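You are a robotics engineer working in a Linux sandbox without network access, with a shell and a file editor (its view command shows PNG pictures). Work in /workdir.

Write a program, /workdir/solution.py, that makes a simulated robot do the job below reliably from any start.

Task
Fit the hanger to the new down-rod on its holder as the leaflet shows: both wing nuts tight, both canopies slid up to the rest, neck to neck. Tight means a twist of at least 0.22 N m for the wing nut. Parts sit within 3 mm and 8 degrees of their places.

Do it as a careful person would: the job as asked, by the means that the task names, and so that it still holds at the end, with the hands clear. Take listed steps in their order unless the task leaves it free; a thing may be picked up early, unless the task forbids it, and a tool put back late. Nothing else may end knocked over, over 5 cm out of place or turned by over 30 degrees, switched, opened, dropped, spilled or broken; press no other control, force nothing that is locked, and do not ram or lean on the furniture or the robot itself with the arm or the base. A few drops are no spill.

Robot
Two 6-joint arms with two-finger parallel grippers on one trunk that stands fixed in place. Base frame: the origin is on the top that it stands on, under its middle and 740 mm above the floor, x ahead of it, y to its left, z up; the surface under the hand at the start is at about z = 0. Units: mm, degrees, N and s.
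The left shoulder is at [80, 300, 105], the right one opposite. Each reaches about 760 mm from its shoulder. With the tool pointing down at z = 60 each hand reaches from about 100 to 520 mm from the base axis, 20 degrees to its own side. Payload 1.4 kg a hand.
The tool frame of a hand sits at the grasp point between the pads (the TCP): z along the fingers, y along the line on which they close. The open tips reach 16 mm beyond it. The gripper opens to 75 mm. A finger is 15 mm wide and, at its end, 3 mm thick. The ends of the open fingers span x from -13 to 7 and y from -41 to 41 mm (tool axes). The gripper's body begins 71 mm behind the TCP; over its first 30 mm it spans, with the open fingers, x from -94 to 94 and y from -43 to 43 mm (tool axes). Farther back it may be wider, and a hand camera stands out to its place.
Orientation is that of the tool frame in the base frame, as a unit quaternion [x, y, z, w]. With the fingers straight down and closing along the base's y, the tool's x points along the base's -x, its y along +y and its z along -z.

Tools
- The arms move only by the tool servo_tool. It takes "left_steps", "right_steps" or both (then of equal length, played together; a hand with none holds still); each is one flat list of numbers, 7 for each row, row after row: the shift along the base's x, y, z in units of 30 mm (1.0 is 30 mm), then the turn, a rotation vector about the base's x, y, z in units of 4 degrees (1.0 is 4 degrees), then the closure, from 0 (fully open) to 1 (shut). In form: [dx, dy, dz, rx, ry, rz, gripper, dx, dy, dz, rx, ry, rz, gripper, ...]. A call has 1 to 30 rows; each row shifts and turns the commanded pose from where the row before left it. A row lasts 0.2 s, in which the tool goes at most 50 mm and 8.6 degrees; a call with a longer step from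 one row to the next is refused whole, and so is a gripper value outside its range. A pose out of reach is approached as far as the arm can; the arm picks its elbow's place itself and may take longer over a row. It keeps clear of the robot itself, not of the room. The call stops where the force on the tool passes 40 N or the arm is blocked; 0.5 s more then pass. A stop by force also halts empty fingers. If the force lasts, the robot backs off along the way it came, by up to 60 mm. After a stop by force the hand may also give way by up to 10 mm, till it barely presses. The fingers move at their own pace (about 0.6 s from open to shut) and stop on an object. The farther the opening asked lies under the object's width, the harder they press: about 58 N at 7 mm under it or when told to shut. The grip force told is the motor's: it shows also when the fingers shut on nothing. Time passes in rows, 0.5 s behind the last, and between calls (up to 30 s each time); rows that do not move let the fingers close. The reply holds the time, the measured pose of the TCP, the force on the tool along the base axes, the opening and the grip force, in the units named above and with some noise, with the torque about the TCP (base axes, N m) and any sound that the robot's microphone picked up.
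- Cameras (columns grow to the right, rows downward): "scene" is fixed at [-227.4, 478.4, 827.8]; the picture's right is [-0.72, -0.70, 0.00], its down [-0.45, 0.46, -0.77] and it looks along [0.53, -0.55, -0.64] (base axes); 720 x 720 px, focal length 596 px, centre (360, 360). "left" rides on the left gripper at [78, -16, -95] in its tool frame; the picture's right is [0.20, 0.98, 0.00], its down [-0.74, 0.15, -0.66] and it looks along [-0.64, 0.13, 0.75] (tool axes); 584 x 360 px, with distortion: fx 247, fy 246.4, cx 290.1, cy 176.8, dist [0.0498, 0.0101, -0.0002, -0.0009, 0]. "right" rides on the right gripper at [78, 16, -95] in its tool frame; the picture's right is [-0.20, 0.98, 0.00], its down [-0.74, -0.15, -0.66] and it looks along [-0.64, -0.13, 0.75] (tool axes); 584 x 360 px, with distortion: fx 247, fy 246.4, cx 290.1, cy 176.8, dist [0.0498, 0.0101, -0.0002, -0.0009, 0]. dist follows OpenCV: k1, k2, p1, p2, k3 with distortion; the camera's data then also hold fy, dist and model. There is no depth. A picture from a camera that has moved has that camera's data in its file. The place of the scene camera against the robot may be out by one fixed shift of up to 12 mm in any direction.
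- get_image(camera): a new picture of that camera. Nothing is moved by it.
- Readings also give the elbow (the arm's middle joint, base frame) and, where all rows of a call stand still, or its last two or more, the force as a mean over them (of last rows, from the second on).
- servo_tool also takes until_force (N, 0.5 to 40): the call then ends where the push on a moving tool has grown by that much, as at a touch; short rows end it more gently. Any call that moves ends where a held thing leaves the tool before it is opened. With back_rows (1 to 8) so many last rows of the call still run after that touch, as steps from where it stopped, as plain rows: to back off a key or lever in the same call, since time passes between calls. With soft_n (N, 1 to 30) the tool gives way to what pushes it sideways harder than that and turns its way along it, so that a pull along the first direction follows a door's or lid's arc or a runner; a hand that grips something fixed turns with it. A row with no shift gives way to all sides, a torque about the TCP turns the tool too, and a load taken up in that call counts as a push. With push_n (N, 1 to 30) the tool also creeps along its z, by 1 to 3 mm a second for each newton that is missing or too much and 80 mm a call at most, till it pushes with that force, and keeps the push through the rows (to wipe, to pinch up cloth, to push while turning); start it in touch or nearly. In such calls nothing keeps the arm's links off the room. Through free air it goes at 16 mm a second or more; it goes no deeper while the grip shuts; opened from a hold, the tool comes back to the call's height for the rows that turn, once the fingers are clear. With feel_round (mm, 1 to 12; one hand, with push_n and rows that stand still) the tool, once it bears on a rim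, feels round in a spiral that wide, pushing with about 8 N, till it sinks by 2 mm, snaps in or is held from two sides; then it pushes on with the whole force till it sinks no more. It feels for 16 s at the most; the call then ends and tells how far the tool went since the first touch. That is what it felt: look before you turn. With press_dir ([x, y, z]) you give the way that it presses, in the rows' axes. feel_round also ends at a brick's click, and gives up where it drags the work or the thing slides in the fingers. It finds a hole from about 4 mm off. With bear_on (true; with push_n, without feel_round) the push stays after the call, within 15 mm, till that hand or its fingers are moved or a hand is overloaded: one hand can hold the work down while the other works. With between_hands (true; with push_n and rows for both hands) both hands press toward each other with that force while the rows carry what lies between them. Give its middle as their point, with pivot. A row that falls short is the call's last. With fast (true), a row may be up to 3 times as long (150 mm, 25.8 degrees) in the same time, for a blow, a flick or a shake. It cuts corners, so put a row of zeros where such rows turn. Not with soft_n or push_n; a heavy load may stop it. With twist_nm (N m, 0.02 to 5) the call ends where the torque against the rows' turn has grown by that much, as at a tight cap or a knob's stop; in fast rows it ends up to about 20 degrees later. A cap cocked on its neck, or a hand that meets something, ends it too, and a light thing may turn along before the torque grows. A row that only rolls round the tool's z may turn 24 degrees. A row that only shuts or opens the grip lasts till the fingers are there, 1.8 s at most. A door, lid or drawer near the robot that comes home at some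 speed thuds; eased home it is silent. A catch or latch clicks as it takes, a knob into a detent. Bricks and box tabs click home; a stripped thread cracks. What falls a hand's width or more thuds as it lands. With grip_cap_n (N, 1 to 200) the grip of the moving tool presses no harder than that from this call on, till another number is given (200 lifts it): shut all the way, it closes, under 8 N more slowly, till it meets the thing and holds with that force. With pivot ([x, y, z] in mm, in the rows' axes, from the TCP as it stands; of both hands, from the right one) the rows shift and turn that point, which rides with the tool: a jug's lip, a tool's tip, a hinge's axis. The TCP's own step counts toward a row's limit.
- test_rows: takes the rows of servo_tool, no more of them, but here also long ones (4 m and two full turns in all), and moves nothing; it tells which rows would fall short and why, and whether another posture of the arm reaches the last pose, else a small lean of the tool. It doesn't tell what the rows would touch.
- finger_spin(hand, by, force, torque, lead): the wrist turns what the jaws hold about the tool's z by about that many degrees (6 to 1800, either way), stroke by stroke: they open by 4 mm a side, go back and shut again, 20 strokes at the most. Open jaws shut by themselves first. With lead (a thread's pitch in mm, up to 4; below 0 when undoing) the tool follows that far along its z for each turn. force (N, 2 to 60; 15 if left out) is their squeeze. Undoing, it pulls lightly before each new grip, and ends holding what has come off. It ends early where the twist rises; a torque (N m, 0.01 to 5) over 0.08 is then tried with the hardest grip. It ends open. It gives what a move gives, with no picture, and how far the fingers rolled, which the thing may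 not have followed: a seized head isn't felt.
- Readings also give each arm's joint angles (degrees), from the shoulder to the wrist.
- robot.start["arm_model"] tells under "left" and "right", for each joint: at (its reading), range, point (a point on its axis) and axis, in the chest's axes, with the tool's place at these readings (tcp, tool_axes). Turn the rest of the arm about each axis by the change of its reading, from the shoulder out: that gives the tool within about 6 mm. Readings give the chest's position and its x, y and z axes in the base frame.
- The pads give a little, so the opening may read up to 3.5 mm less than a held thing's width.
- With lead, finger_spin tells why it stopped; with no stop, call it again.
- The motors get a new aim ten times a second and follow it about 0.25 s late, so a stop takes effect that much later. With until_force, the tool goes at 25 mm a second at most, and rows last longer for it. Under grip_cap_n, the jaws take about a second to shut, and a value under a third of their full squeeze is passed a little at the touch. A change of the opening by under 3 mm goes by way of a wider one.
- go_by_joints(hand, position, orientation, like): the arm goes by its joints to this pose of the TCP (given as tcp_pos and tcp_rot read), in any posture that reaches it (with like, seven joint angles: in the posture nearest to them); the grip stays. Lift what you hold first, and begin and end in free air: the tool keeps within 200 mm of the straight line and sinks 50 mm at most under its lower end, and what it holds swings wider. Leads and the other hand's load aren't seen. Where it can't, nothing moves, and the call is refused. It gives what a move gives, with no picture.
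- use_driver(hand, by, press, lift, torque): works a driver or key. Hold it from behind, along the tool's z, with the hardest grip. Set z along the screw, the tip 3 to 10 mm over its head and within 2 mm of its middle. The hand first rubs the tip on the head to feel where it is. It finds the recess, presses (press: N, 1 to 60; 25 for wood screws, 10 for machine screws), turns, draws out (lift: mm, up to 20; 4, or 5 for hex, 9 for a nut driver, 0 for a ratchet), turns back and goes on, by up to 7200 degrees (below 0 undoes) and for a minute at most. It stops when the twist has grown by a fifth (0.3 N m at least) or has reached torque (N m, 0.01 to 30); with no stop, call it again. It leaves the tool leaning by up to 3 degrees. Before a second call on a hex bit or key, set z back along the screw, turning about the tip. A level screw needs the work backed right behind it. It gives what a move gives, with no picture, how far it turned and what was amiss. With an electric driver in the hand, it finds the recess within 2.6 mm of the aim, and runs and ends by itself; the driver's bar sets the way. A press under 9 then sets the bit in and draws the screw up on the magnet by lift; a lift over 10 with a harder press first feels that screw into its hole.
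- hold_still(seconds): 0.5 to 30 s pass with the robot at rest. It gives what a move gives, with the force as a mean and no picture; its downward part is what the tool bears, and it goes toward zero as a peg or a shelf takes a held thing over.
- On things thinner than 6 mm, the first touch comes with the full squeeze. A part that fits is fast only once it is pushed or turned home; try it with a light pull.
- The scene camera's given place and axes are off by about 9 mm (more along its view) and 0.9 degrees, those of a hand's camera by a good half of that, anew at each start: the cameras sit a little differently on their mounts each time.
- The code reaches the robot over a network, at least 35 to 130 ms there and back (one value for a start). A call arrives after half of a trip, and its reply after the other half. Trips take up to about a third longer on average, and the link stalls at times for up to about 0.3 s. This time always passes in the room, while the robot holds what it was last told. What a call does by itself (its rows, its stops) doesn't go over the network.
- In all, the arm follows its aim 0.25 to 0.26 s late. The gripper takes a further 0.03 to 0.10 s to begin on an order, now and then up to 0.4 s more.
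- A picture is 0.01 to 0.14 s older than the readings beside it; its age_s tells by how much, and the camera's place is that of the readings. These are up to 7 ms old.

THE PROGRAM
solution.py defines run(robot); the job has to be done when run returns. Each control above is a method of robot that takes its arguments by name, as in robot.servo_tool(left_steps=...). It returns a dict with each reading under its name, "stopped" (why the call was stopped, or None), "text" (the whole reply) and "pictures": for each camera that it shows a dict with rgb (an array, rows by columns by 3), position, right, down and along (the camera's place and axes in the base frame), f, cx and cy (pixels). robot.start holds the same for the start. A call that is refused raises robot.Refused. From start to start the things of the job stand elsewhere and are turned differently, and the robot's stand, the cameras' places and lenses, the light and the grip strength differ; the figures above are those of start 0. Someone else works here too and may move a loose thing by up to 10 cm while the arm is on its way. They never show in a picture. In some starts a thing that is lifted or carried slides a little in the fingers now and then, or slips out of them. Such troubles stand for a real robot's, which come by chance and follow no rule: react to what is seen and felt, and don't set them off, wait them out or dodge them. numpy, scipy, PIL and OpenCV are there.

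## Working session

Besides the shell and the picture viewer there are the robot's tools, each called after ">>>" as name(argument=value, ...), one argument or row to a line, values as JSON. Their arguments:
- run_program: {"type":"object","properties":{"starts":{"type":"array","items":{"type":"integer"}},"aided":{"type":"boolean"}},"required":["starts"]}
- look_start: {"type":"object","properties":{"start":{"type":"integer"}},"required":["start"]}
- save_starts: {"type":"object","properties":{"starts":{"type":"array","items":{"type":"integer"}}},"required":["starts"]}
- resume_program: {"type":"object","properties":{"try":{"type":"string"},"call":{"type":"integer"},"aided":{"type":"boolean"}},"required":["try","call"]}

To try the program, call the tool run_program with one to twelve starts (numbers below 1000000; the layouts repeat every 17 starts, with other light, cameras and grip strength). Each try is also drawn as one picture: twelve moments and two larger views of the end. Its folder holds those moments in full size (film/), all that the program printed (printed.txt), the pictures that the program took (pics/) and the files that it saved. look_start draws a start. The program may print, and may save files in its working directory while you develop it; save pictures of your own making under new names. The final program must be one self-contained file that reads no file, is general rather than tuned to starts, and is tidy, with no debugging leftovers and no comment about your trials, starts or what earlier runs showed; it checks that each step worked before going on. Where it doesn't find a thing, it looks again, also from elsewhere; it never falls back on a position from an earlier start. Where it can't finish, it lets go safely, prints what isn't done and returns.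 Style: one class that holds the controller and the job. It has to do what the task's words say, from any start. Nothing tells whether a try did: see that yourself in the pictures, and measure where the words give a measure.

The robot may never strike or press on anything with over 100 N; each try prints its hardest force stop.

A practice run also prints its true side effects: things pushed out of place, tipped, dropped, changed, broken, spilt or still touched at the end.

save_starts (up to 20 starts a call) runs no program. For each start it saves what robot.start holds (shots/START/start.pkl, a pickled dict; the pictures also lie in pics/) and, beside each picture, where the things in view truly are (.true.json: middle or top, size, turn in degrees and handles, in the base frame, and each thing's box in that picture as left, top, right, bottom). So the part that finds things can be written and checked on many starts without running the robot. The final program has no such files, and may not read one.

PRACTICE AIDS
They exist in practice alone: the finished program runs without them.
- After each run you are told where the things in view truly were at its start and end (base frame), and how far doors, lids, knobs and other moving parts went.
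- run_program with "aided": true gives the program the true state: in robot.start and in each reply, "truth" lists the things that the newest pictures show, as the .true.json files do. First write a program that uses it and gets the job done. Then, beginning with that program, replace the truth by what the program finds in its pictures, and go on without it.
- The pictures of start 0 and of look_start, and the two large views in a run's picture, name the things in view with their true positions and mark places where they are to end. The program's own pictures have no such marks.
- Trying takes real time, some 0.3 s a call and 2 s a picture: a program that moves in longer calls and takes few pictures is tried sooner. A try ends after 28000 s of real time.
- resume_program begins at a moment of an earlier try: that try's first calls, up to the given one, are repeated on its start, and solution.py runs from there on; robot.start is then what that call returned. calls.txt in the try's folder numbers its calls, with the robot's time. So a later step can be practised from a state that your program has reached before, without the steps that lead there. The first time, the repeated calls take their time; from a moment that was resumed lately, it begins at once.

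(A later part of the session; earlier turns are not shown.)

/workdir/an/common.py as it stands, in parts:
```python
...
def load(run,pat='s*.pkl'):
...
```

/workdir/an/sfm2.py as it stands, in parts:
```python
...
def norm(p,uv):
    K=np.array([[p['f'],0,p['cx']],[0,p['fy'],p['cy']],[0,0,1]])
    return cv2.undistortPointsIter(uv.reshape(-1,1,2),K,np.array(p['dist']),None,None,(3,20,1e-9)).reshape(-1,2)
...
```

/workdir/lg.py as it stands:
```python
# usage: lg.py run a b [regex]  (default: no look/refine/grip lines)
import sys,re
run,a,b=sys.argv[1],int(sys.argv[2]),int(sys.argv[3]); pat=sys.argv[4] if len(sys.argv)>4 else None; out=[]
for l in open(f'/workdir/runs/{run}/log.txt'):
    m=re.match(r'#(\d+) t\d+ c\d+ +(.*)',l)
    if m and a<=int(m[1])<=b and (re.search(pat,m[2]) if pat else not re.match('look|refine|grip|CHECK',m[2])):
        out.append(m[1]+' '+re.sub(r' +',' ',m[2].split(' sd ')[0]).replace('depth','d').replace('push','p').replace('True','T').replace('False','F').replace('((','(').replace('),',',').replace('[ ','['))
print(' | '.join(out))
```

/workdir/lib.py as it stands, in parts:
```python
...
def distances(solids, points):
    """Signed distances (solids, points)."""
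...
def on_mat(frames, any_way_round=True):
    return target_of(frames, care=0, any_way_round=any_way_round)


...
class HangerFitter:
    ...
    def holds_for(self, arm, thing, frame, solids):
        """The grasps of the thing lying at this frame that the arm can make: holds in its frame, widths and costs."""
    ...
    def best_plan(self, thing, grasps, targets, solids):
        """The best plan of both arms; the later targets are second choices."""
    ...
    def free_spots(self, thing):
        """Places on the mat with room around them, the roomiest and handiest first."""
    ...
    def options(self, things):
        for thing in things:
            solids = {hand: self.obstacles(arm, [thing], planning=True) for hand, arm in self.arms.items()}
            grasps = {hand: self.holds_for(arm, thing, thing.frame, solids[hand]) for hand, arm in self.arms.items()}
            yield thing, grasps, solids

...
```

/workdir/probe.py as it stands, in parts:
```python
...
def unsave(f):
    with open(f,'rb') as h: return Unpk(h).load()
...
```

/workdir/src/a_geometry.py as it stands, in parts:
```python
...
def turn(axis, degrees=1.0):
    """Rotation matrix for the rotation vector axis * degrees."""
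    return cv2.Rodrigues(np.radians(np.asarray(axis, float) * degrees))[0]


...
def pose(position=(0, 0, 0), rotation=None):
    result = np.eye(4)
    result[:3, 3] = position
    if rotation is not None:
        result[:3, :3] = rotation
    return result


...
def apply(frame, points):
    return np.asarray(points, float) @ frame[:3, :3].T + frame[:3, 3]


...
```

View /workdir/tmp/a.png

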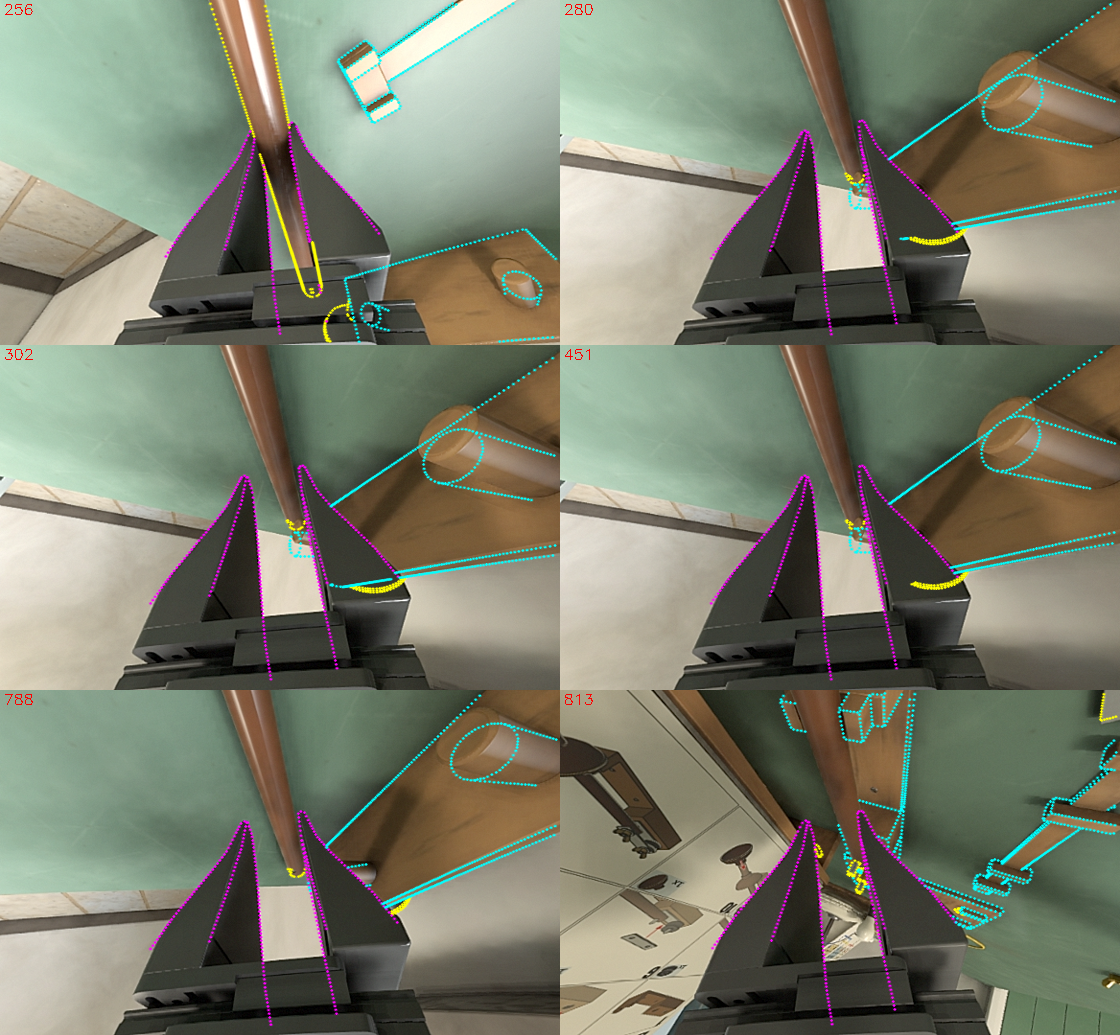

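```bash
cd /workdir && sed -n '/^def outline/,/^def [a-z_]*(/p' src/c_vision.py | head -70; sed -n '/^def rod_mesh/,/^$/p' src/b_models.py; sed -n '/^class Mesh/,/^def /p' src/a_geometry.py; sed -n '/^def mesh_of/,/^$/p' src/*.py;  sed -n '/^def render/,/^$/p' src/*.py; grep -n "^def " src/c_vision.py | tr '\n' ' '
```

```text
def outline(view, mesh, frame, around=None, spacing=3.0, border=3):
    """Visible points on the mesh's edges, each with its normal in the picture and what lies on either side."""
    to_camera = inverse(view.camera)
    body = placed(mesh, to_camera @ frame)
    front = np.einsum("ijk,ik->ij", body.sides, body.edges[:, 0]) < 0
    crease = np.einsum("ij,ij->i", body.sides[:, 0], body.sides[:, 1]) < 0.82
    edges = np.flatnonzero(((front[:, 0] != front[:, 1]) | (crease & front.all(1)))
                           & (body.edges[..., 2].min(1) > 15))
    ends = to_pixels(view.lens, body.edges[edges])
    counts = np.minimum(np.linalg.norm(ends[:, 1] - ends[:, 0], axis=1), 600) / spacing
    counts = np.diff(np.floor(np.r_[0, np.cumsum(counts)] + 0.5)).astype(int)
    edge = np.repeat(edges, counts)
    share = (np.arange(len(edge)) - np.repeat(np.cumsum(counts) - counts, counts) + 0.5) / np.repeat(counts, counts)
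    step = body.edges[edge, 1] - body.edges[edge, 0]
    local = body.edges[edge, 0] + share[:, None] * step
    pixels = to_pixels(view.lens, local)
    keep = np.flatnonzero(in_frame(view.lens, pixels, border))
    if view.hidden is not None and len(keep) and border > 0:
        keep = keep[sample(view.hidden, pixels[None, keep], cv2.INTER_NEAREST)[0] == 0]
    if not len(keep):
        return None
    edge, share, step, local, pixels = edge[keep], share[keep], step[keep], local[keep], pixels[keep]
    tangent = unit(to_pixels(view.lens, local + 0.05 * unit(step)) - pixels)
    normals = np.c_[tangent[:, 1], -tangent[:, 0]]
    scene = body if around is None else joined(body, placed(around, to_camera))
    rays = local / local[:, 2:]
    aside = np.c_[normals / view.lens.focal, np.zeros(len(rays))]
    depth, face = (a.reshape(3, -1) for a in cast(scene, np.concatenate([rays, rays - aside, rays + aside])))
    materials = np.r_[scene.materials, MAT][face[1:]]
    facing = np.r_[scene.normals, [to_camera[:3, 2]]][face[1:]]
    with np.errstate(invalid="ignore"):
        jump = ~(np.abs(depth[1] - depth[2]) < 5)
    folded = (facing[0] * facing[1]).sum(1) < 0.85
    seen = (depth[0] > local[:, 2] - 0.6) & (face[1:].max(0) >= 0) & ((materials[0] != materials[1]) | folded | jump)
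    if not seen.any():
        return None
    points = mesh.edges[edge, 0] + share[:, None] * (mesh.edges[edge, 1] - mesh.edges[edge, 0])
    return Record(points=points[seen], pixels=pixels[seen], normals=normals[seen], materials=materials.T[seen],
                  edge=edge[seen], share=share[seen], weight=elbow_room(pixels[seen], normals[seen], spacing))


def elbow_room(pixels, normals, spacing):
def rod_mesh():
    radius, meshes = 9.35, []
    for x in (-ROD_HOLE, ROD_HOLE):
        flat = circle(4.25, 14)
        rim = np.c_[flat + [x, 0], np.sqrt(radius ** 2 - flat[:, 1] ** 2) + 0.05]
        hole = loft([rim, rim * 0 + [x, 0, radius + 0.3]], OTHER)
        hole.edges = np.stack([rim, np.roll(rim, -1, 0)], 1)
        out, inward = unit(hole.edges.mean(1) * [0, 1, 1]), unit([x, 0, radius] - hole.edges.mean(1))
        hole.sides = np.stack([unit(out + 0.35 * inward), unit(out - 0.35 * inward)], 1)
        meshes += [hole, placed(hole, pose(rotation=turn(X, 180)))]
    return joined(placed(tube(radius, 8.4, -150.2, 150.2, BROWN), pose(rotation=turn(Y, 90))), *meshes)

6:def lens_of(picture): 12:def camera_of(picture): 17:def sharpened(rgb, blur): 23:def to_pixels(lens, local): 35:def project(view, points): 39:def in_frame(lens, pixels, border=3): 43:def sample(image, pixels, method=cv2.INTER_LINEAR): 49:def cast(scene, rays): 71:def outline(view, mesh, frame, around=None, spacing=3.0, border=3): 112:def elbow_room(pixels, normals, spacing): 122:def profiles(view, line, reach): 134:def find_edges(view, line, reach): 155:def blurs_along(view, line): 164:def rim_contrast(view, centre, radius): 176:def edge_jacobian(view, line, points, pivot): 184:def edge_field(view, blur): 202:def edge_scores(view, points, normals, blur): 210:def lattice(*axes): 214:def subset(line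, keep): 223:def spread_of(*sizes): 227:def trial_scores(views, lines, frame, steps, blur): 238:def search(views, lines, frame, spread, blurs, count=1500, seed=0): 253:def fit(views, mesh, frame, spread, reaches=(4, 2, 2), around=None, errors=None, spacing=3.0, keep=None, drift=0.0): 288:def widened(spread, *more): 294:def root_of(doubt): 299:def seen_from(frame, spread): 304:def about_pinch(grip, spread): 309:def locate(views, kind, frame, spread, around, drift=0.0): 321:def fit_bench(view, mesh, frame, spread, around): 337:def find_bench(view): 
```

```bash
cd /workdir && cat an/ckp.py; sed -n '/^def lathe/,/^def prism/p' src/a_geometry.py; sed -n '/^def cast/,/^$/p' src/c_vision.py; cat > an/t72.py <<'E'
from ckp import *
s=load('025_start1023',280); v=unsave('/workdir/runs/025_start1023/v0280.pk'); s.things=v.things; s.searching=False
s.fitted=[next((t for t in s.things if f and t.kind is f.kind and np.linalg.norm(t.frame-f.frame)<3),None) for f in s.fitted]
rod=[t for t in s.things if t.kind is ROD]; targets=STEPS[4].targets
(thing,grasps,solids),=s.options(rod); print(thing.frame.round(2),{h:np.sort(g.costs)[:3] for h,g in grasps.items()})
for spot in s.free_spots(thing)[:16]:
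    o=[]
    for yaw in range(0,360,30):
        frame=pose(spot,turn(Z,yaw))@ROD.rests[0]
        if distances(solids['left'],apply(frame,ROD.corners[::5])).min()<8: continue
        anew={h:s.holds_for(a,thing,frame,solids[h]) for h,a in s.arms.items()}
        p=s.best_plan(thing,anew,targets,solids)
        if p and p.cost<6:
            f=s.best_plan(thing,grasps,[on_mat([frame])],solids); o.append(f'{yaw}:{p.arm.name[0]}{p.cost:.1f}/{f.cost if f else -1:.1f}')
    print(spot,*o)
E
cd an; python t72.py
```

```text
from common import *
import os; os.chdir('/workdir/tmp')
import probe,fake
from probe import *
def at_ck(run,n):
    s=HangerFitter(fake.Fake(int(run.split('start')[1])%17)); s.__dict__.update(unsave(f'/workdir/runs/{run}/ck{n:04d}.pk')); s.say=lambda *a:print('  ',*a); return s
def blockers(s,arm,tool,balls,solids):
    root=s.root(arm); j,c=s.reach_costs(arm,tool[None]); fr=link_frames(root,j)
    P=np.r_[apply(tool,balls[:,:3]),np.concatenate([carried(fr[:,l],b)[0] for l,b in LINK_BALLS])]; R=np.r_[balls[:,3],np.concatenate([b[:,3] for l,b in LINK_BALLS])]
    d=distances(solids,P)-R; m=np.unravel_index(d.argmin(),d.shape); tb=(P[:,2]-R)
    return f'c{c[0]:.1f} sol{m[0]} at {solids[m[0],:3].round()} ball{m[1]}/{len(balls)} {balls[min(m[1],len(balls)-1)].round()} d{d.min():.1f} table {tb.min():.1f} j {j[0].round()}'
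def lathe(profile, material, count=24, start=0.0):
    """The body of revolution about z of a profile of (radius, z) pairs."""
    return loft([ring(circle(radius, count, start), z) for radius, z in profile], material)


def tube(outer, inner, low, high, material, count=24):
    profile = [(inner, low), (outer, low), (outer, high), (inner, high), (inner, low), (outer, low)]
    return lathe(profile, material, count)


def prism(bottom, top, material):
def cast(scene, rays):
    """For rays (x, y, 1) from the origin of the scene's frame: the depth of the first face and its index."""
    facing = np.einsum("ij,ij->i", scene.normals, scene.quads[:, 0])
    flat = scene.quads[..., :2] / np.maximum(scene.quads[..., 2:], 1e-3)
    low, high = rays[:, :2].min(0), rays[:, :2].max(0)
    faces = np.flatnonzero((facing < 0) & (scene.quads[..., 2].max(1) > 0)
                           & (flat.max(1) >= low).all(1) & (flat.min(1) <= high).all(1))
    depth, first = np.full(len(rays), np.inf), np.full(len(rays), -1)
    if len(faces):
        quads, directions = scene.quads[faces], rays.astype(np.float32)
        walls = unit(np.cross(np.roll(quads, -1, 1), quads)).astype(np.float32)
        inside = directions @ walls[:, 0].T >= -1e-6
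        for corner in range(1, 4):
            inside &= directions @ walls[:, corner].T >= -1e-6
        ray, face = np.nonzero(inside)
        face = faces[face]
        along = facing[face] / np.minimum(np.einsum("ij,ij->i", scene.normals[face], rays[ray]), -1e-9)
        order = np.argsort(-along)
        depth[ray[order]], first[ray[order]] = along[order], face[order]
    return depth, first
Traceback (most recent call last):
  File "/workdir/an/t72.py", line 2, in <module>
    s=load('025_start1023',280); v=unsave('/workdir/runs/025_start1023/v0280.pk'); s.things=v.things; s.searching=False
                                                                                   ^^^^^^^^
AttributeError: 'list' object has no attribute 'things' and no __dict__ for setting new attributes
```

```bash
cd /workdir/an; sed -i "s/s=load(/s=at_ck(/" t72.py; python t72.py; sed -n '/^def loft/,/^$/p' ../src/a_geometry.py; sed -n '/^def blind_costs/,/^$/p' ../src/*.py
```

```text
[[  -0.56   -0.66   -0.5   -38.34]
 [   0.83   -0.44   -0.34 -540.7 ]
 [   0.     -0.61    0.79    9.74]
 [   0.      0.      0.      1.  ]] {'left': array([0.78, 0.78, 1.19]), 'right': array([0.04, 0.04, 0.04])}
[-100 -620    0] 90:l4.3/-1.0 270:l4.3/-1.0
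[ -60 -560    0] 90:l3.2/-1.0 120:l2.5/-1.0 270:l3.2/-1.0 300:l2.5/-1.0
[-280 -440    0]
[-180 -620    0] 60:l4.2/-1.0 120:l2.5/-1.0 240:l4.2/-1.0 300:l2.5/-1.0
[-260 -160    0] 90:l1.0/-1.0 120:l3.4/-1.0 270:l1.0/-1.0 300:l3.4/-1.0
[-220 -240    0] 90:l1.0/-1.0 150:l1.0/-1.0 270:l1.0/-1.0 330:l1.0/-1.0
[-260  -80    0] 60:l1.0/-1.0 90:l1.0/-1.0 120:l4.5/-1.0 240:l1.0/-1.0 270:l1.0/-1.0 300:l4.5/-1.0
[-240 -580    0] 90:l1.5/-1.0 120:l1.5/-1.0 270:l1.5/-1.0 300:l1.5/-1.0
[-280 -520    0] 90:l1.0/-1.0 120:l1.0/-1.0 150:l3.3/-1.0 270:l1.0/-1.0 300:l1.0/-1.0 330:l3.3/-1.0
def loft(rings, material):
    """The surface through closed rings that run anticlockwise, from the bottom outwards and up."""
    rings = np.asarray(rings, float)
    ahead = np.roll(rings, -1, 1)
    quads = np.stack([rings[:-1], ahead[:-1], ahead[1:], rings[1:]], 2)
    normals = unit(np.cross(quads[..., 2, :] - quads[..., 0, :], quads[..., 3, :] - quads[..., 1, :]))
    ends = np.concatenate([np.stack([rings[1:-1], ahead[1:-1]], 2), np.stack([rings[:-1], rings[1:]], 2)])
    sides = np.concatenate([np.stack([normals[:-1], normals[1:]], 2),
                            np.stack([np.roll(normals, 1, 1), normals], 2)])
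    ends, sides = ends.reshape(-1, 2, 3), sides.reshape(-1, 2, 3)
    bent = (sides[:, 0] * sides[:, 1]).sum(1) < 0.9999
    quads, normals = quads.reshape(-1, 4, 3), normals.reshape(-1, 3)
    return Record(quads=quads, normals=normals, materials=np.full(len(quads), material),
                  edges=ends[bent], sides=sides[bent])

def blind_costs(kind, frame, cameras, solids):
    """Costs for cameras from which more of the part is hidden behind the solids than from the best of them."""
    near = solids[distances(solids, frame[None, :3, 3])[:, 0] < 110]
    hidden = screened(near, cameras[:, :3, 3], apply(frame, kind.surface[::200])).mean(1)
    return 8 * (hidden - hidden.min(initial=1)) ** 2
```

```bash
cd /workdir && python lg.py 025_start1026 100 360 "PLAN|TROUBLE|try|seated|found bolt" | cut -c1-1800; echo; python lg.py 025_start1026 495 575 "PLAN|TROUBLE|try|seated|down" | cut -c1-1500; echo; python lg.py 025_start1026 835 860 "PLAN|TROUBLE|try|nut |start|twist" | cut -c1-900; echo;  python lg.py 025_start1036 500 690 "PLAN|TROUBLE|try|start" | cut -c1-1500; echo; python lg.py 025_start1029 735 800 "PLAN|TROUBLE|try|grip|refine canopy" | cut -c1-1800; grep -A26 "^#346 " runs/025_start1032/texts.txt | grep stopped
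```

```text
103 found bolt [-10.11 273.66 21.13] 0.64 F | 103 found bolt [-56.17 -144.02 5.19] 0.58 F | 107 PLAN bolt left 0.55 5.5 F 7.8 [0. 0. 1.] [0. 0. 55.5] 0 | 123 try 0 d 5.47 off 0.21 | 128 seated? -0.01 0.05 0.1 | 128 PLAN bolt left 1.83 5.5 F 7.8 [0. 0. 1.] [0. -64. 55.5] 0 | 214 TROUBLE Trouble the bolt does not go onto its place | 217 PLAN aside bolt 0.0 F [-240. -140. 5.25] [0.5 0.86 -0.07] | 223 PLAN bolt left 1.74 5.5 F 7.8 [0. 0. 1.] [0. -64. 55.5] 0 | 244 try 1 d 2.55 off 1.11 | 251 try 2 d 2.63 off 1.11 | 291 try 9 d 2.45 off 0.69 | 315 TROUBLE Trouble the bolt does not go onto its place | 318 PLAN aside bolt 0.0 F [-240. -140. 5.25] [0.5 0.86 -0.07] | 324 PLAN bolt left 1.75 5.5 F 7.8 [0. 0. 1.] [0. -64. 55.5] 0 | 340 try 0 d 4.05 off 0.65 | 345 seated? 0.02 0.11 0.17 | 345 PLAN strap left 0.68 36.5 F 26.0 [0. 0. 1.] [0. -32. 41.5] 0

501 try 0 d 4.77 off 0.26 | 502 down 10.5 11.26 0.48 | 503 down 15.5 14.8 0.92 | 504 down 20.5 16.68 0.35 | 507 down 19.18 16.28 0.78 | 510 down 18.78 16.03 0.4 | 511 down 23.78 17.51 0.14 | 514 down 20.01 16.3 1.49 | 517 down 18.8 15.84 0.59 | 520 down 18.34 16.02 0.71 | 521 down 23.34 17.2 0.25 | 524 down 19.7 16.22 0.87 | 527 down 18.72 16.07 0.35 | 528 down 23.72 17.15 0.21 | 531 down 19.65 16.23 0.7 | 534 down 18.73 15.8 1.86 | 537 down 18.3 16.01 1.41 | 538 down 23.3 17.29 1.88 | 541 down 19.79 16.64 1.22 | 544 down 19.14 16.34 0.48 | 547 down 18.84 15.56 1.08 | 550 down 18.06 16.1 0.96 | 551 down 23.06 17.19 0.14 | 551 TROUBLE Trouble the reel jams | 554 PLAN aside reel 0.0 F [-280. 0. 8.6] [0. 0. 1.] | 560 PLAN reel left 0.64 33.5 F 40.0 [0. 0. 1.] [0. 0. 52.] 0

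838 twist 40.53 0.16 14.1 3.5 | 839 twist 39.48 0.26 14.1 4.7 | 840 twist 37.18 0.31 14.1 5.9 | 841 twist 34.54 0.32 14.1 6.5 | 842 twist 31.84 0.38 14.1 6.93 | 843 twist 28.81 0.31 14.1 7.33 | 844 twist 24.96 0.25 14.0 7.57 | 845 twist 20.96 0.23 13.7 7.39 | 846 twist 16.73 0.19 13.3 7.14 | 847 twist 12.81 0.13 13.4 6.77 | 848 twist 9.44 0.23 13.0 6.56 | 849 twist 6.9 0.38 13.0 6.63 | 850 twist 4.37 0.46 13.0 7.11 | 851 twist 1.78 0.46 13.0 7.11 | 852 TROUBLE Trouble a place is out of reach | 852 CHECKPOINT the inner wing nut rss 318 | 860 refine wing nut T 0.8 150 [0.18 0.17 0.23 -0.32 -0.21 22.78] [-0.13 -64.09 76.35] T(0 -64 76) E(-0.1 -0.1 0.4) | 860 nut 24 T [-0.13 -64.09 76.35] 114.55

568 PLAN wing nut left 2.36 9.2 F 38.6 [0. 0. 1.] [0. 0. 76.] 150 | 584 try 0 d 1.13 off 0.73 | 586 started [3.57 -0.43 -2.54] | 595 try 1 d 1.74 off 2.12 | 597 started [3.81 -0.85 -2.39] | 606 try 2 d 1.84 off 1.8 | 608 started [4.02 -1.39 -2.48] | 617 try 3 d 2.05 off 1.51 | 619 started [3.72 -1.37 -2.6 ] | 628 try 4 d 1.86 off 1.48 | 630 started [3.62 -1.78 -2.64] | 639 try 5 d 0.54 off 1.85 | 641 started [7.45 -1.4 -0.43] | 650 try 6 d 2.12 off 1.85 | 652 started [3.47 -1.63 -2.67] | 655 TROUBLE Trouble the wing nut does not take its thread | 658 PLAN aside wing nut 0.0 F [-240. -180. 8.7] [0. 0. 1.] | 664 PLAN wing nut left 0.88 9.2 F 38.6 [0. 0. 1.] [0. 0. 76.] 150 | 679 try 0 d 0.85 off 0.34 | 681 started [1.44 -1.59 -3. ]

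737 grip T [(0.73, 453)] [0. 0. -0.06 0.02 -0.04 0.14] | 741 refine canopy T 0.79 244 [-0.09 0.36 0.67 -2.38 -0.09 0.26] [0.41 -246.25 52.3 ] T(1 -247 52) E(-0.6 0.8 0.3) | 741 TROUBLE Trouble no way was found to take the canopy | 743 TROUBLE Trouble no way was found to take the canopy | 743 TROUBLE Trouble no way was found to take the canopy | 743 PLAN canopy right 11.12 0.0 T 3.0 [0.64 0. 0.77] [-280. -360. 28.32] 0 | 746 refine canopy T 0.93 197 [0.12 0.36 -0.4 -0.03 0.06 -0.19] [119.4 -500.83 24.7 ] T(119 -501 26) E(0.4 0.2 -1.3) | 748 refine canopy T 0.93 192 [0.31 -0.29 0.88 0.06 -0.12 0.05] [119.56 -500.89 24.97] T(119 -501 26) E(0.6 0.1 -1.0) | 753 grip T [(0.78, 306)] [-2.9 -6.19 -8.87 4.35 -8.23 -12.54] | 754 PLAN aside canopy 0.0 F [-280. -360. 26.07] [0.72 -0.42 0.55] | 756 grip T [(0.91, 311)] [-0.71 -0.35 0.35 0.2 -0.43 -0.56] | 760 refine canopy T 0.33 258 [-1.26 -4.93 0.49 2.89 0.12 -17.31] [-281.24 -364.86 26.49] T(-297 -375 26) E(15.8 10.1 0.5) | 760 PLAN canopy right 1.31 76.8 F 3.0 [0. 0. 1.] [0. -298.6 52.5] 0 | 762 refine canopy T 0.46 232 [-2.12 -4.7 -0.07 -0.8 -0.69 -13.83] [-283.35 -369.49 26.42] T(-297 -375 26) E(13.6 5.5 0.4) | 764 refine canopy T 0.62 259 [-10.87 -6.05 0.03 -0.59 0.16 -0.6 ] [-284.67 -370.76 26.14] T(-297 -375 26) E(12.3 4.2 0.1) | 769 grip F [(0.15, 406, (0.94, 404, (0.93, 260)] [0. 0. 0. 0. 0. 0.] | 769 TROUBLE Trouble the canopy has slipped | 771 grip F [(0.15, 426, (0.91, 261, (0.92, 261)] [0. 0. 0. 0. 0. 0.] | 786 PLAN canopy right 2.91 76.8 F 3.0 [0. 0. 1.] [0. -298.6 52.5] 0 | 788 refine canopy T 0.84 306 [-0.07 -0.2 0.09 0.08 0.03 -0.05] [-297.67 -376.48 26.59] T(-297 -375 26) E(-0.7 -1.5 0.6) | 790 refine canopy T 0.84 252 [0.12 -0.16 0.41 0.07 0.01 0.09] [-297.66 -376.57 26.82] T(-297 -375 26) E(-0.7 -1.6 0.8) | 795
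stopped in row 13 (left hand): the held thing left the tool; the commanded pose is now the measured one
```

```bash
cd /workdir && python lg.py 025_start1036 580 610 "grip|start|refine bolt" | cut -c1-1500; grep "^#586 \|^#597 \|^#608 \|^#619 \|^#681 " runs/025_start1036/log.txt | grep -o "T(.*"; cd an && python show.py 025_start1036 584 586 597 641 679 681 both r=26 s=280 c=4
```

```text
580 grip T [(0.62, 61, (0.68, 76)] [-0.05 -0. 0.02 -0.02 0.12 0.12] | 580 refine bolt T 0.55 21 [-0.31 0.2 -0.02 -0.22 -0.42 0.01] [-0.23 0.48 55.5 ] T(1 0 56) E(-1.2 0.5 -0.5) | 580 refine bolt F 0.29 29 [-0.02 -0.22 -0.05 0.31 -0.02 0. ] [-0.01 -64.16 55.53] T(0 -64 56) E(-0.0 -0.2 -0.5) | 582 grip T [(0.6, 59, (0.67, 61)] [0.05 -0.02 0.03 -0.02 -0.29 0.16] | 584 grip T [(0.62, 61)] [-0.1 -0.06 -0.01 0. 0.2 0.01] | 586 grip T [(0.66, 62)] [0.09 -0.01 0.08 0.02 0. -0.11] | 586 started [3.57 -0.43 -2.54] | 591 grip T [(0.66, 61)] [0.19 0.03 0.12 0. 0.07 0.04] | 591 refine bolt T 0.55 21 [-0.41 0.26 -0.03 -0.28 -0.56 0.01] [-0.53 0.63 55.5 ] T(0 0 56) E(-0.5 0.6 -0.5) | 591 refine bolt T 0.45 38 [0.19 -0.19 0.05 0.21 0.29 -0. ] [0.14 -64.27 55.53] T(0 -64 56) E(0.1 -0.3 -0.5) | 593 grip T [(0.66, 61)] [-0.01 0.04 -0.06 -0.03 -0.01 0.05] | 595 grip T [(0.64, 61)] [-0.04 -0.01 0. 0.04 -0.03 -0.13] | 597 grip T [(0.71, 61)] [0.06 -0.07 0.06 -0.01 -0.16 0.02] | 597 started [3.81 -0.85 -2.39] | 602 grip T [(0.63, 59)] [0.17 0.1 0.01 -0.01 0.05 -0.03] | 602 refine bolt T 0.5 23 [-0.15 0.06 -0.03 -0.05 -0.19 0. ] [-0.64 0.66 55.49] T(0 0 56) E(-0.6 0.7 -0.5) | 602 refine bolt T 0.43 35 [0.26 -0. 0.1 -0.03 0.38 0. ] [0.34 -64.26 55.54] T(0 -64 56) E(0.3 -0.3 -0.5) | 604 grip T [(0.64, 61)] [-0.03 -0.02 0.04 0.02 0.12 -0.1 ] | 606 grip T [(0.64, 61)] [0.04 0. 0.03 -0. -0.02 0.06] | 608 grip T [(0.72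, 59)] [0.01 -0.05 -0.03 -0.01 -0.18 0.06] | 608 started [4.02 -1.39 -2.48]
T(3 1 83) E(0.0 -0.5 -0.3)
T(2 1 83) E(0.7 -0.7 -0.2)
T(2 0 83) E(0.8 -0.2 -0.3)
T(2 1 83) E(0.4 -1.2 -0.4)
T(0 1 83) E(0.4 -1.3 -0.8)
```

View /workdir/tmp/a.png

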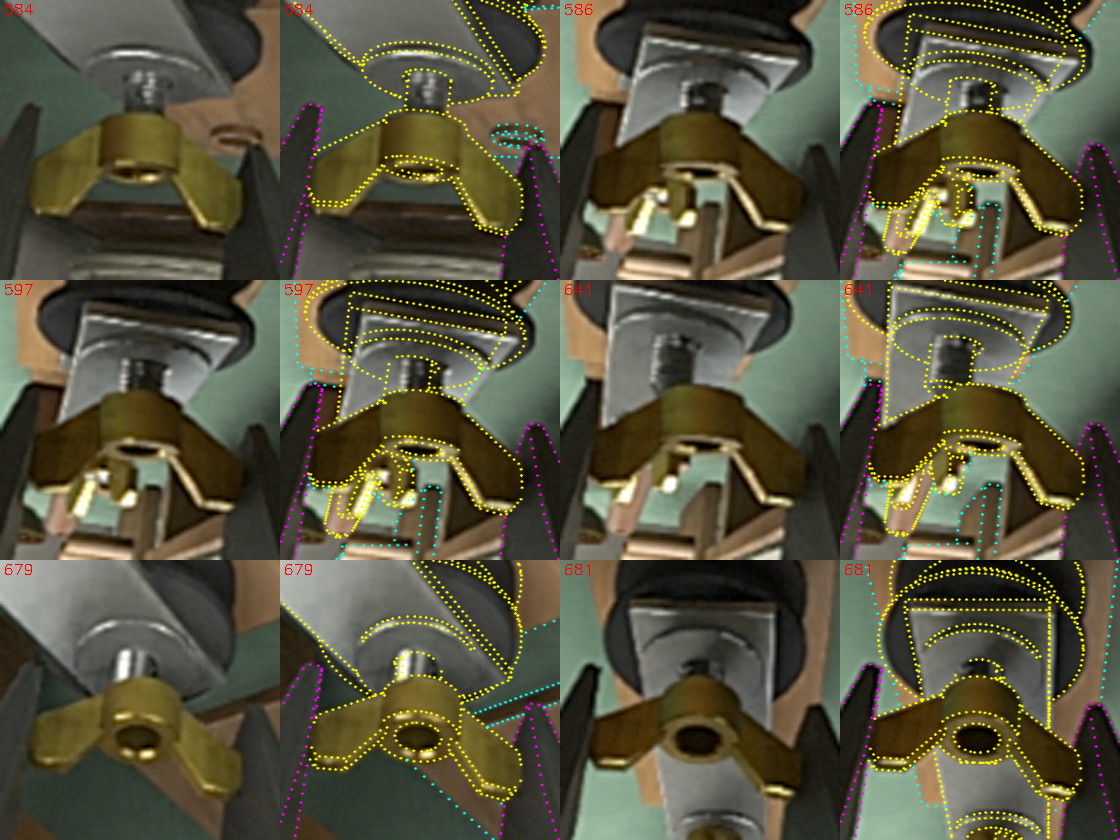

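```bash
cd /workdir && sed -n '/^def on_mat/,/^$/p' src/*.py; sed -n '/^def target_of/,/^$/p' src/*.py; grep -n "on_mat" src/*.py | cut -c1-160; sed -n '/^def kind_of/,/^def /p' src/b_models.py; sed -n '/^def visits/,/^$/p' src/*.py; sed -n '/^def nearest_rest/,/^$/p' src/*.py; sed -n '/^def gripper_balls/,/^$/p' src/*.py; grep -n "^TILTS" src/*.py; sed -n '/^def pad_point/,/^$/p' src/*.py; sed -n '/^def is_pinched/,/^$/p' src/*.py
```

```text
def on_mat(frames, any_way_round=True):
    return target_of(frames, care=0, any_way_round=any_way_round)

def target_of(frames, entry=0.0, marks=((0, 0, 0),), bolts=(), way=-Z, approach=18.0, sweep=0, care=1.0,
              any_way_round=True):
    """Where a part goes: it meets its place entry before home, going along way; marks are the mouths of its bores."""
    return Record(frames=frames, entry=entry, marks=np.array(marks, float), bolts=bolts, way=way, approach=approach,
                  sweep=sweep, care=care, any_way_round=any_way_round)

src/b_models.py:349:def on_mat(frames, any_way_round=True):
src/e_job.py:560:                    first = self.best_plan(thing, grasps, [on_mat([frame])], solids)
src/e_job.py:578:            plan = self.best_plan(thing, grasps, [on_mat(frames, False)], solids)
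src/e_job.py:1067:            return frames and self.plan(arm, thing, grasp, on_mat(frames), solids)
def kind_of(name, mass, mesh, solids, balls, pinches, turns, flips, rests, spare=(), holds=(), slack=9, force=200,
            contrast=1.0, tilt=35.0, fuss=7.0):
    """turns and flips give the part's symmetry; rests are its tilts about x and y when it lies on a flat top.

    Spare pinches serve only to fetch it out of an awkward place. A grasp that leans by tilt costs 1, and where
    a plan costs more than fuss the part is first laid down in a better place.
    """
    rotations = [turn(Z, angle) @ turn(X, flip)
                 for angle in np.arange(turns) * 360 / turns for flip in (0, 180)[:1 + flips]]
    corners = np.unique(mesh.quads.reshape(-1, 3).round(2), axis=0)
    rests = [turn([*angles, 0]) for angles in rests]
    return Record(name=name, mass=mass, mesh=mesh, solids=np.concatenate(solids), balls=np.array(balls, float),
                  corners=corners, surface=surface_points(mesh, 3000), radius=np.linalg.norm(corners, axis=1).max(),
                  pinches=np.reshape(pinches, (-1, 8)), all_pinches=np.array([*pinches, *spare], float),
                  holds=list(holds), slack=slack, force=force, contrast=contrast, tilt=tilt, fuss=fuss,
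                  turns=turns, flips=flips, symmetries=np.array([pose(rotation=rotation) for rotation in rotations]),
                  rests=[pose((0, 0, -(corners @ rest[2]).min()), rest) for rest in rests])


def thing_of(kind, frame, spread):
def visits(tools, away=None, leads=Z):
    """The stages through which a hand comes to these poses and leaves them, each with the gap wanted there."""
    lifted = all_shifted(tools, 2.5 * Z)
    last = backed(tools, 25, leads) if away is None else all_shifted(tools, away)
    return [(lifted, 2.5), (backed(lifted, 10, leads), 8), (backed(tools, 40, leads), 15), (last, 10)]

def nearest_rest(kind, frame):
    """How a part that is let go at this frame is likely to come to lie on the mat."""
    rests = np.concatenate([rest @ kind.symmetries for rest in kind.rests])
    rest = rests[(rests[:, 2, :3] @ frame[2, :3]).argmax()]
    return pose((*frame[:2, 3], rest[2, 3]), turn_onto(frame[:3, :3] @ rest[2, :3], Z) @ frame[:3, :3])

def gripper_balls(hand, width):
    finger = FINGER_BALLS + [0, width / 2, 0, 0]
    camera = [[85, -18 if hand == "left" else 18, -103, 20]]
    return np.concatenate([finger, finger * [1, -1, 1, 1], BODY_BALLS, camera])

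src/b_models.py:212:TILTS = np.arange(-37.5, 60.1, 7.5)
def pad_point(tilt, depth):
    """The point of the pad that lies depth above the finger's lowest point, with the camera tilted down by tilt."""
    aside, _, down = turn(Y, -tilt)
    corners = np.array([[PAD[-1, 1], 0, TIP], [PAD[-1, 2], 0, TIP]])
    low, high = corners[np.argsort(-corners @ down)]
    share = min(0.5, 0.45 * depth / max((low - high) @ down, 1e-6))
    return ((low + share * (high - low)) @ aside) * aside + (low @ down - depth) * down

def is_pinched(kind, grip, width):
    """Whether both pads still cover a part at this pose in the tool's frame."""
    x, y, z = apply(grip, kind.surface).T
    covered = (z < TIP + 3) & (z > -15) & (x < PAD[-1, 1] + 2) & (x > np.interp(z, PAD[:, 0], PAD[:, 2]) - 2)
    return all((covered & (np.abs(y - side * width / 2) < 3)).any() for side in (-1, 1))
# --------------------------------------------------------------------------
# The controller and the job
# --------------------------------------------------------------------------
```

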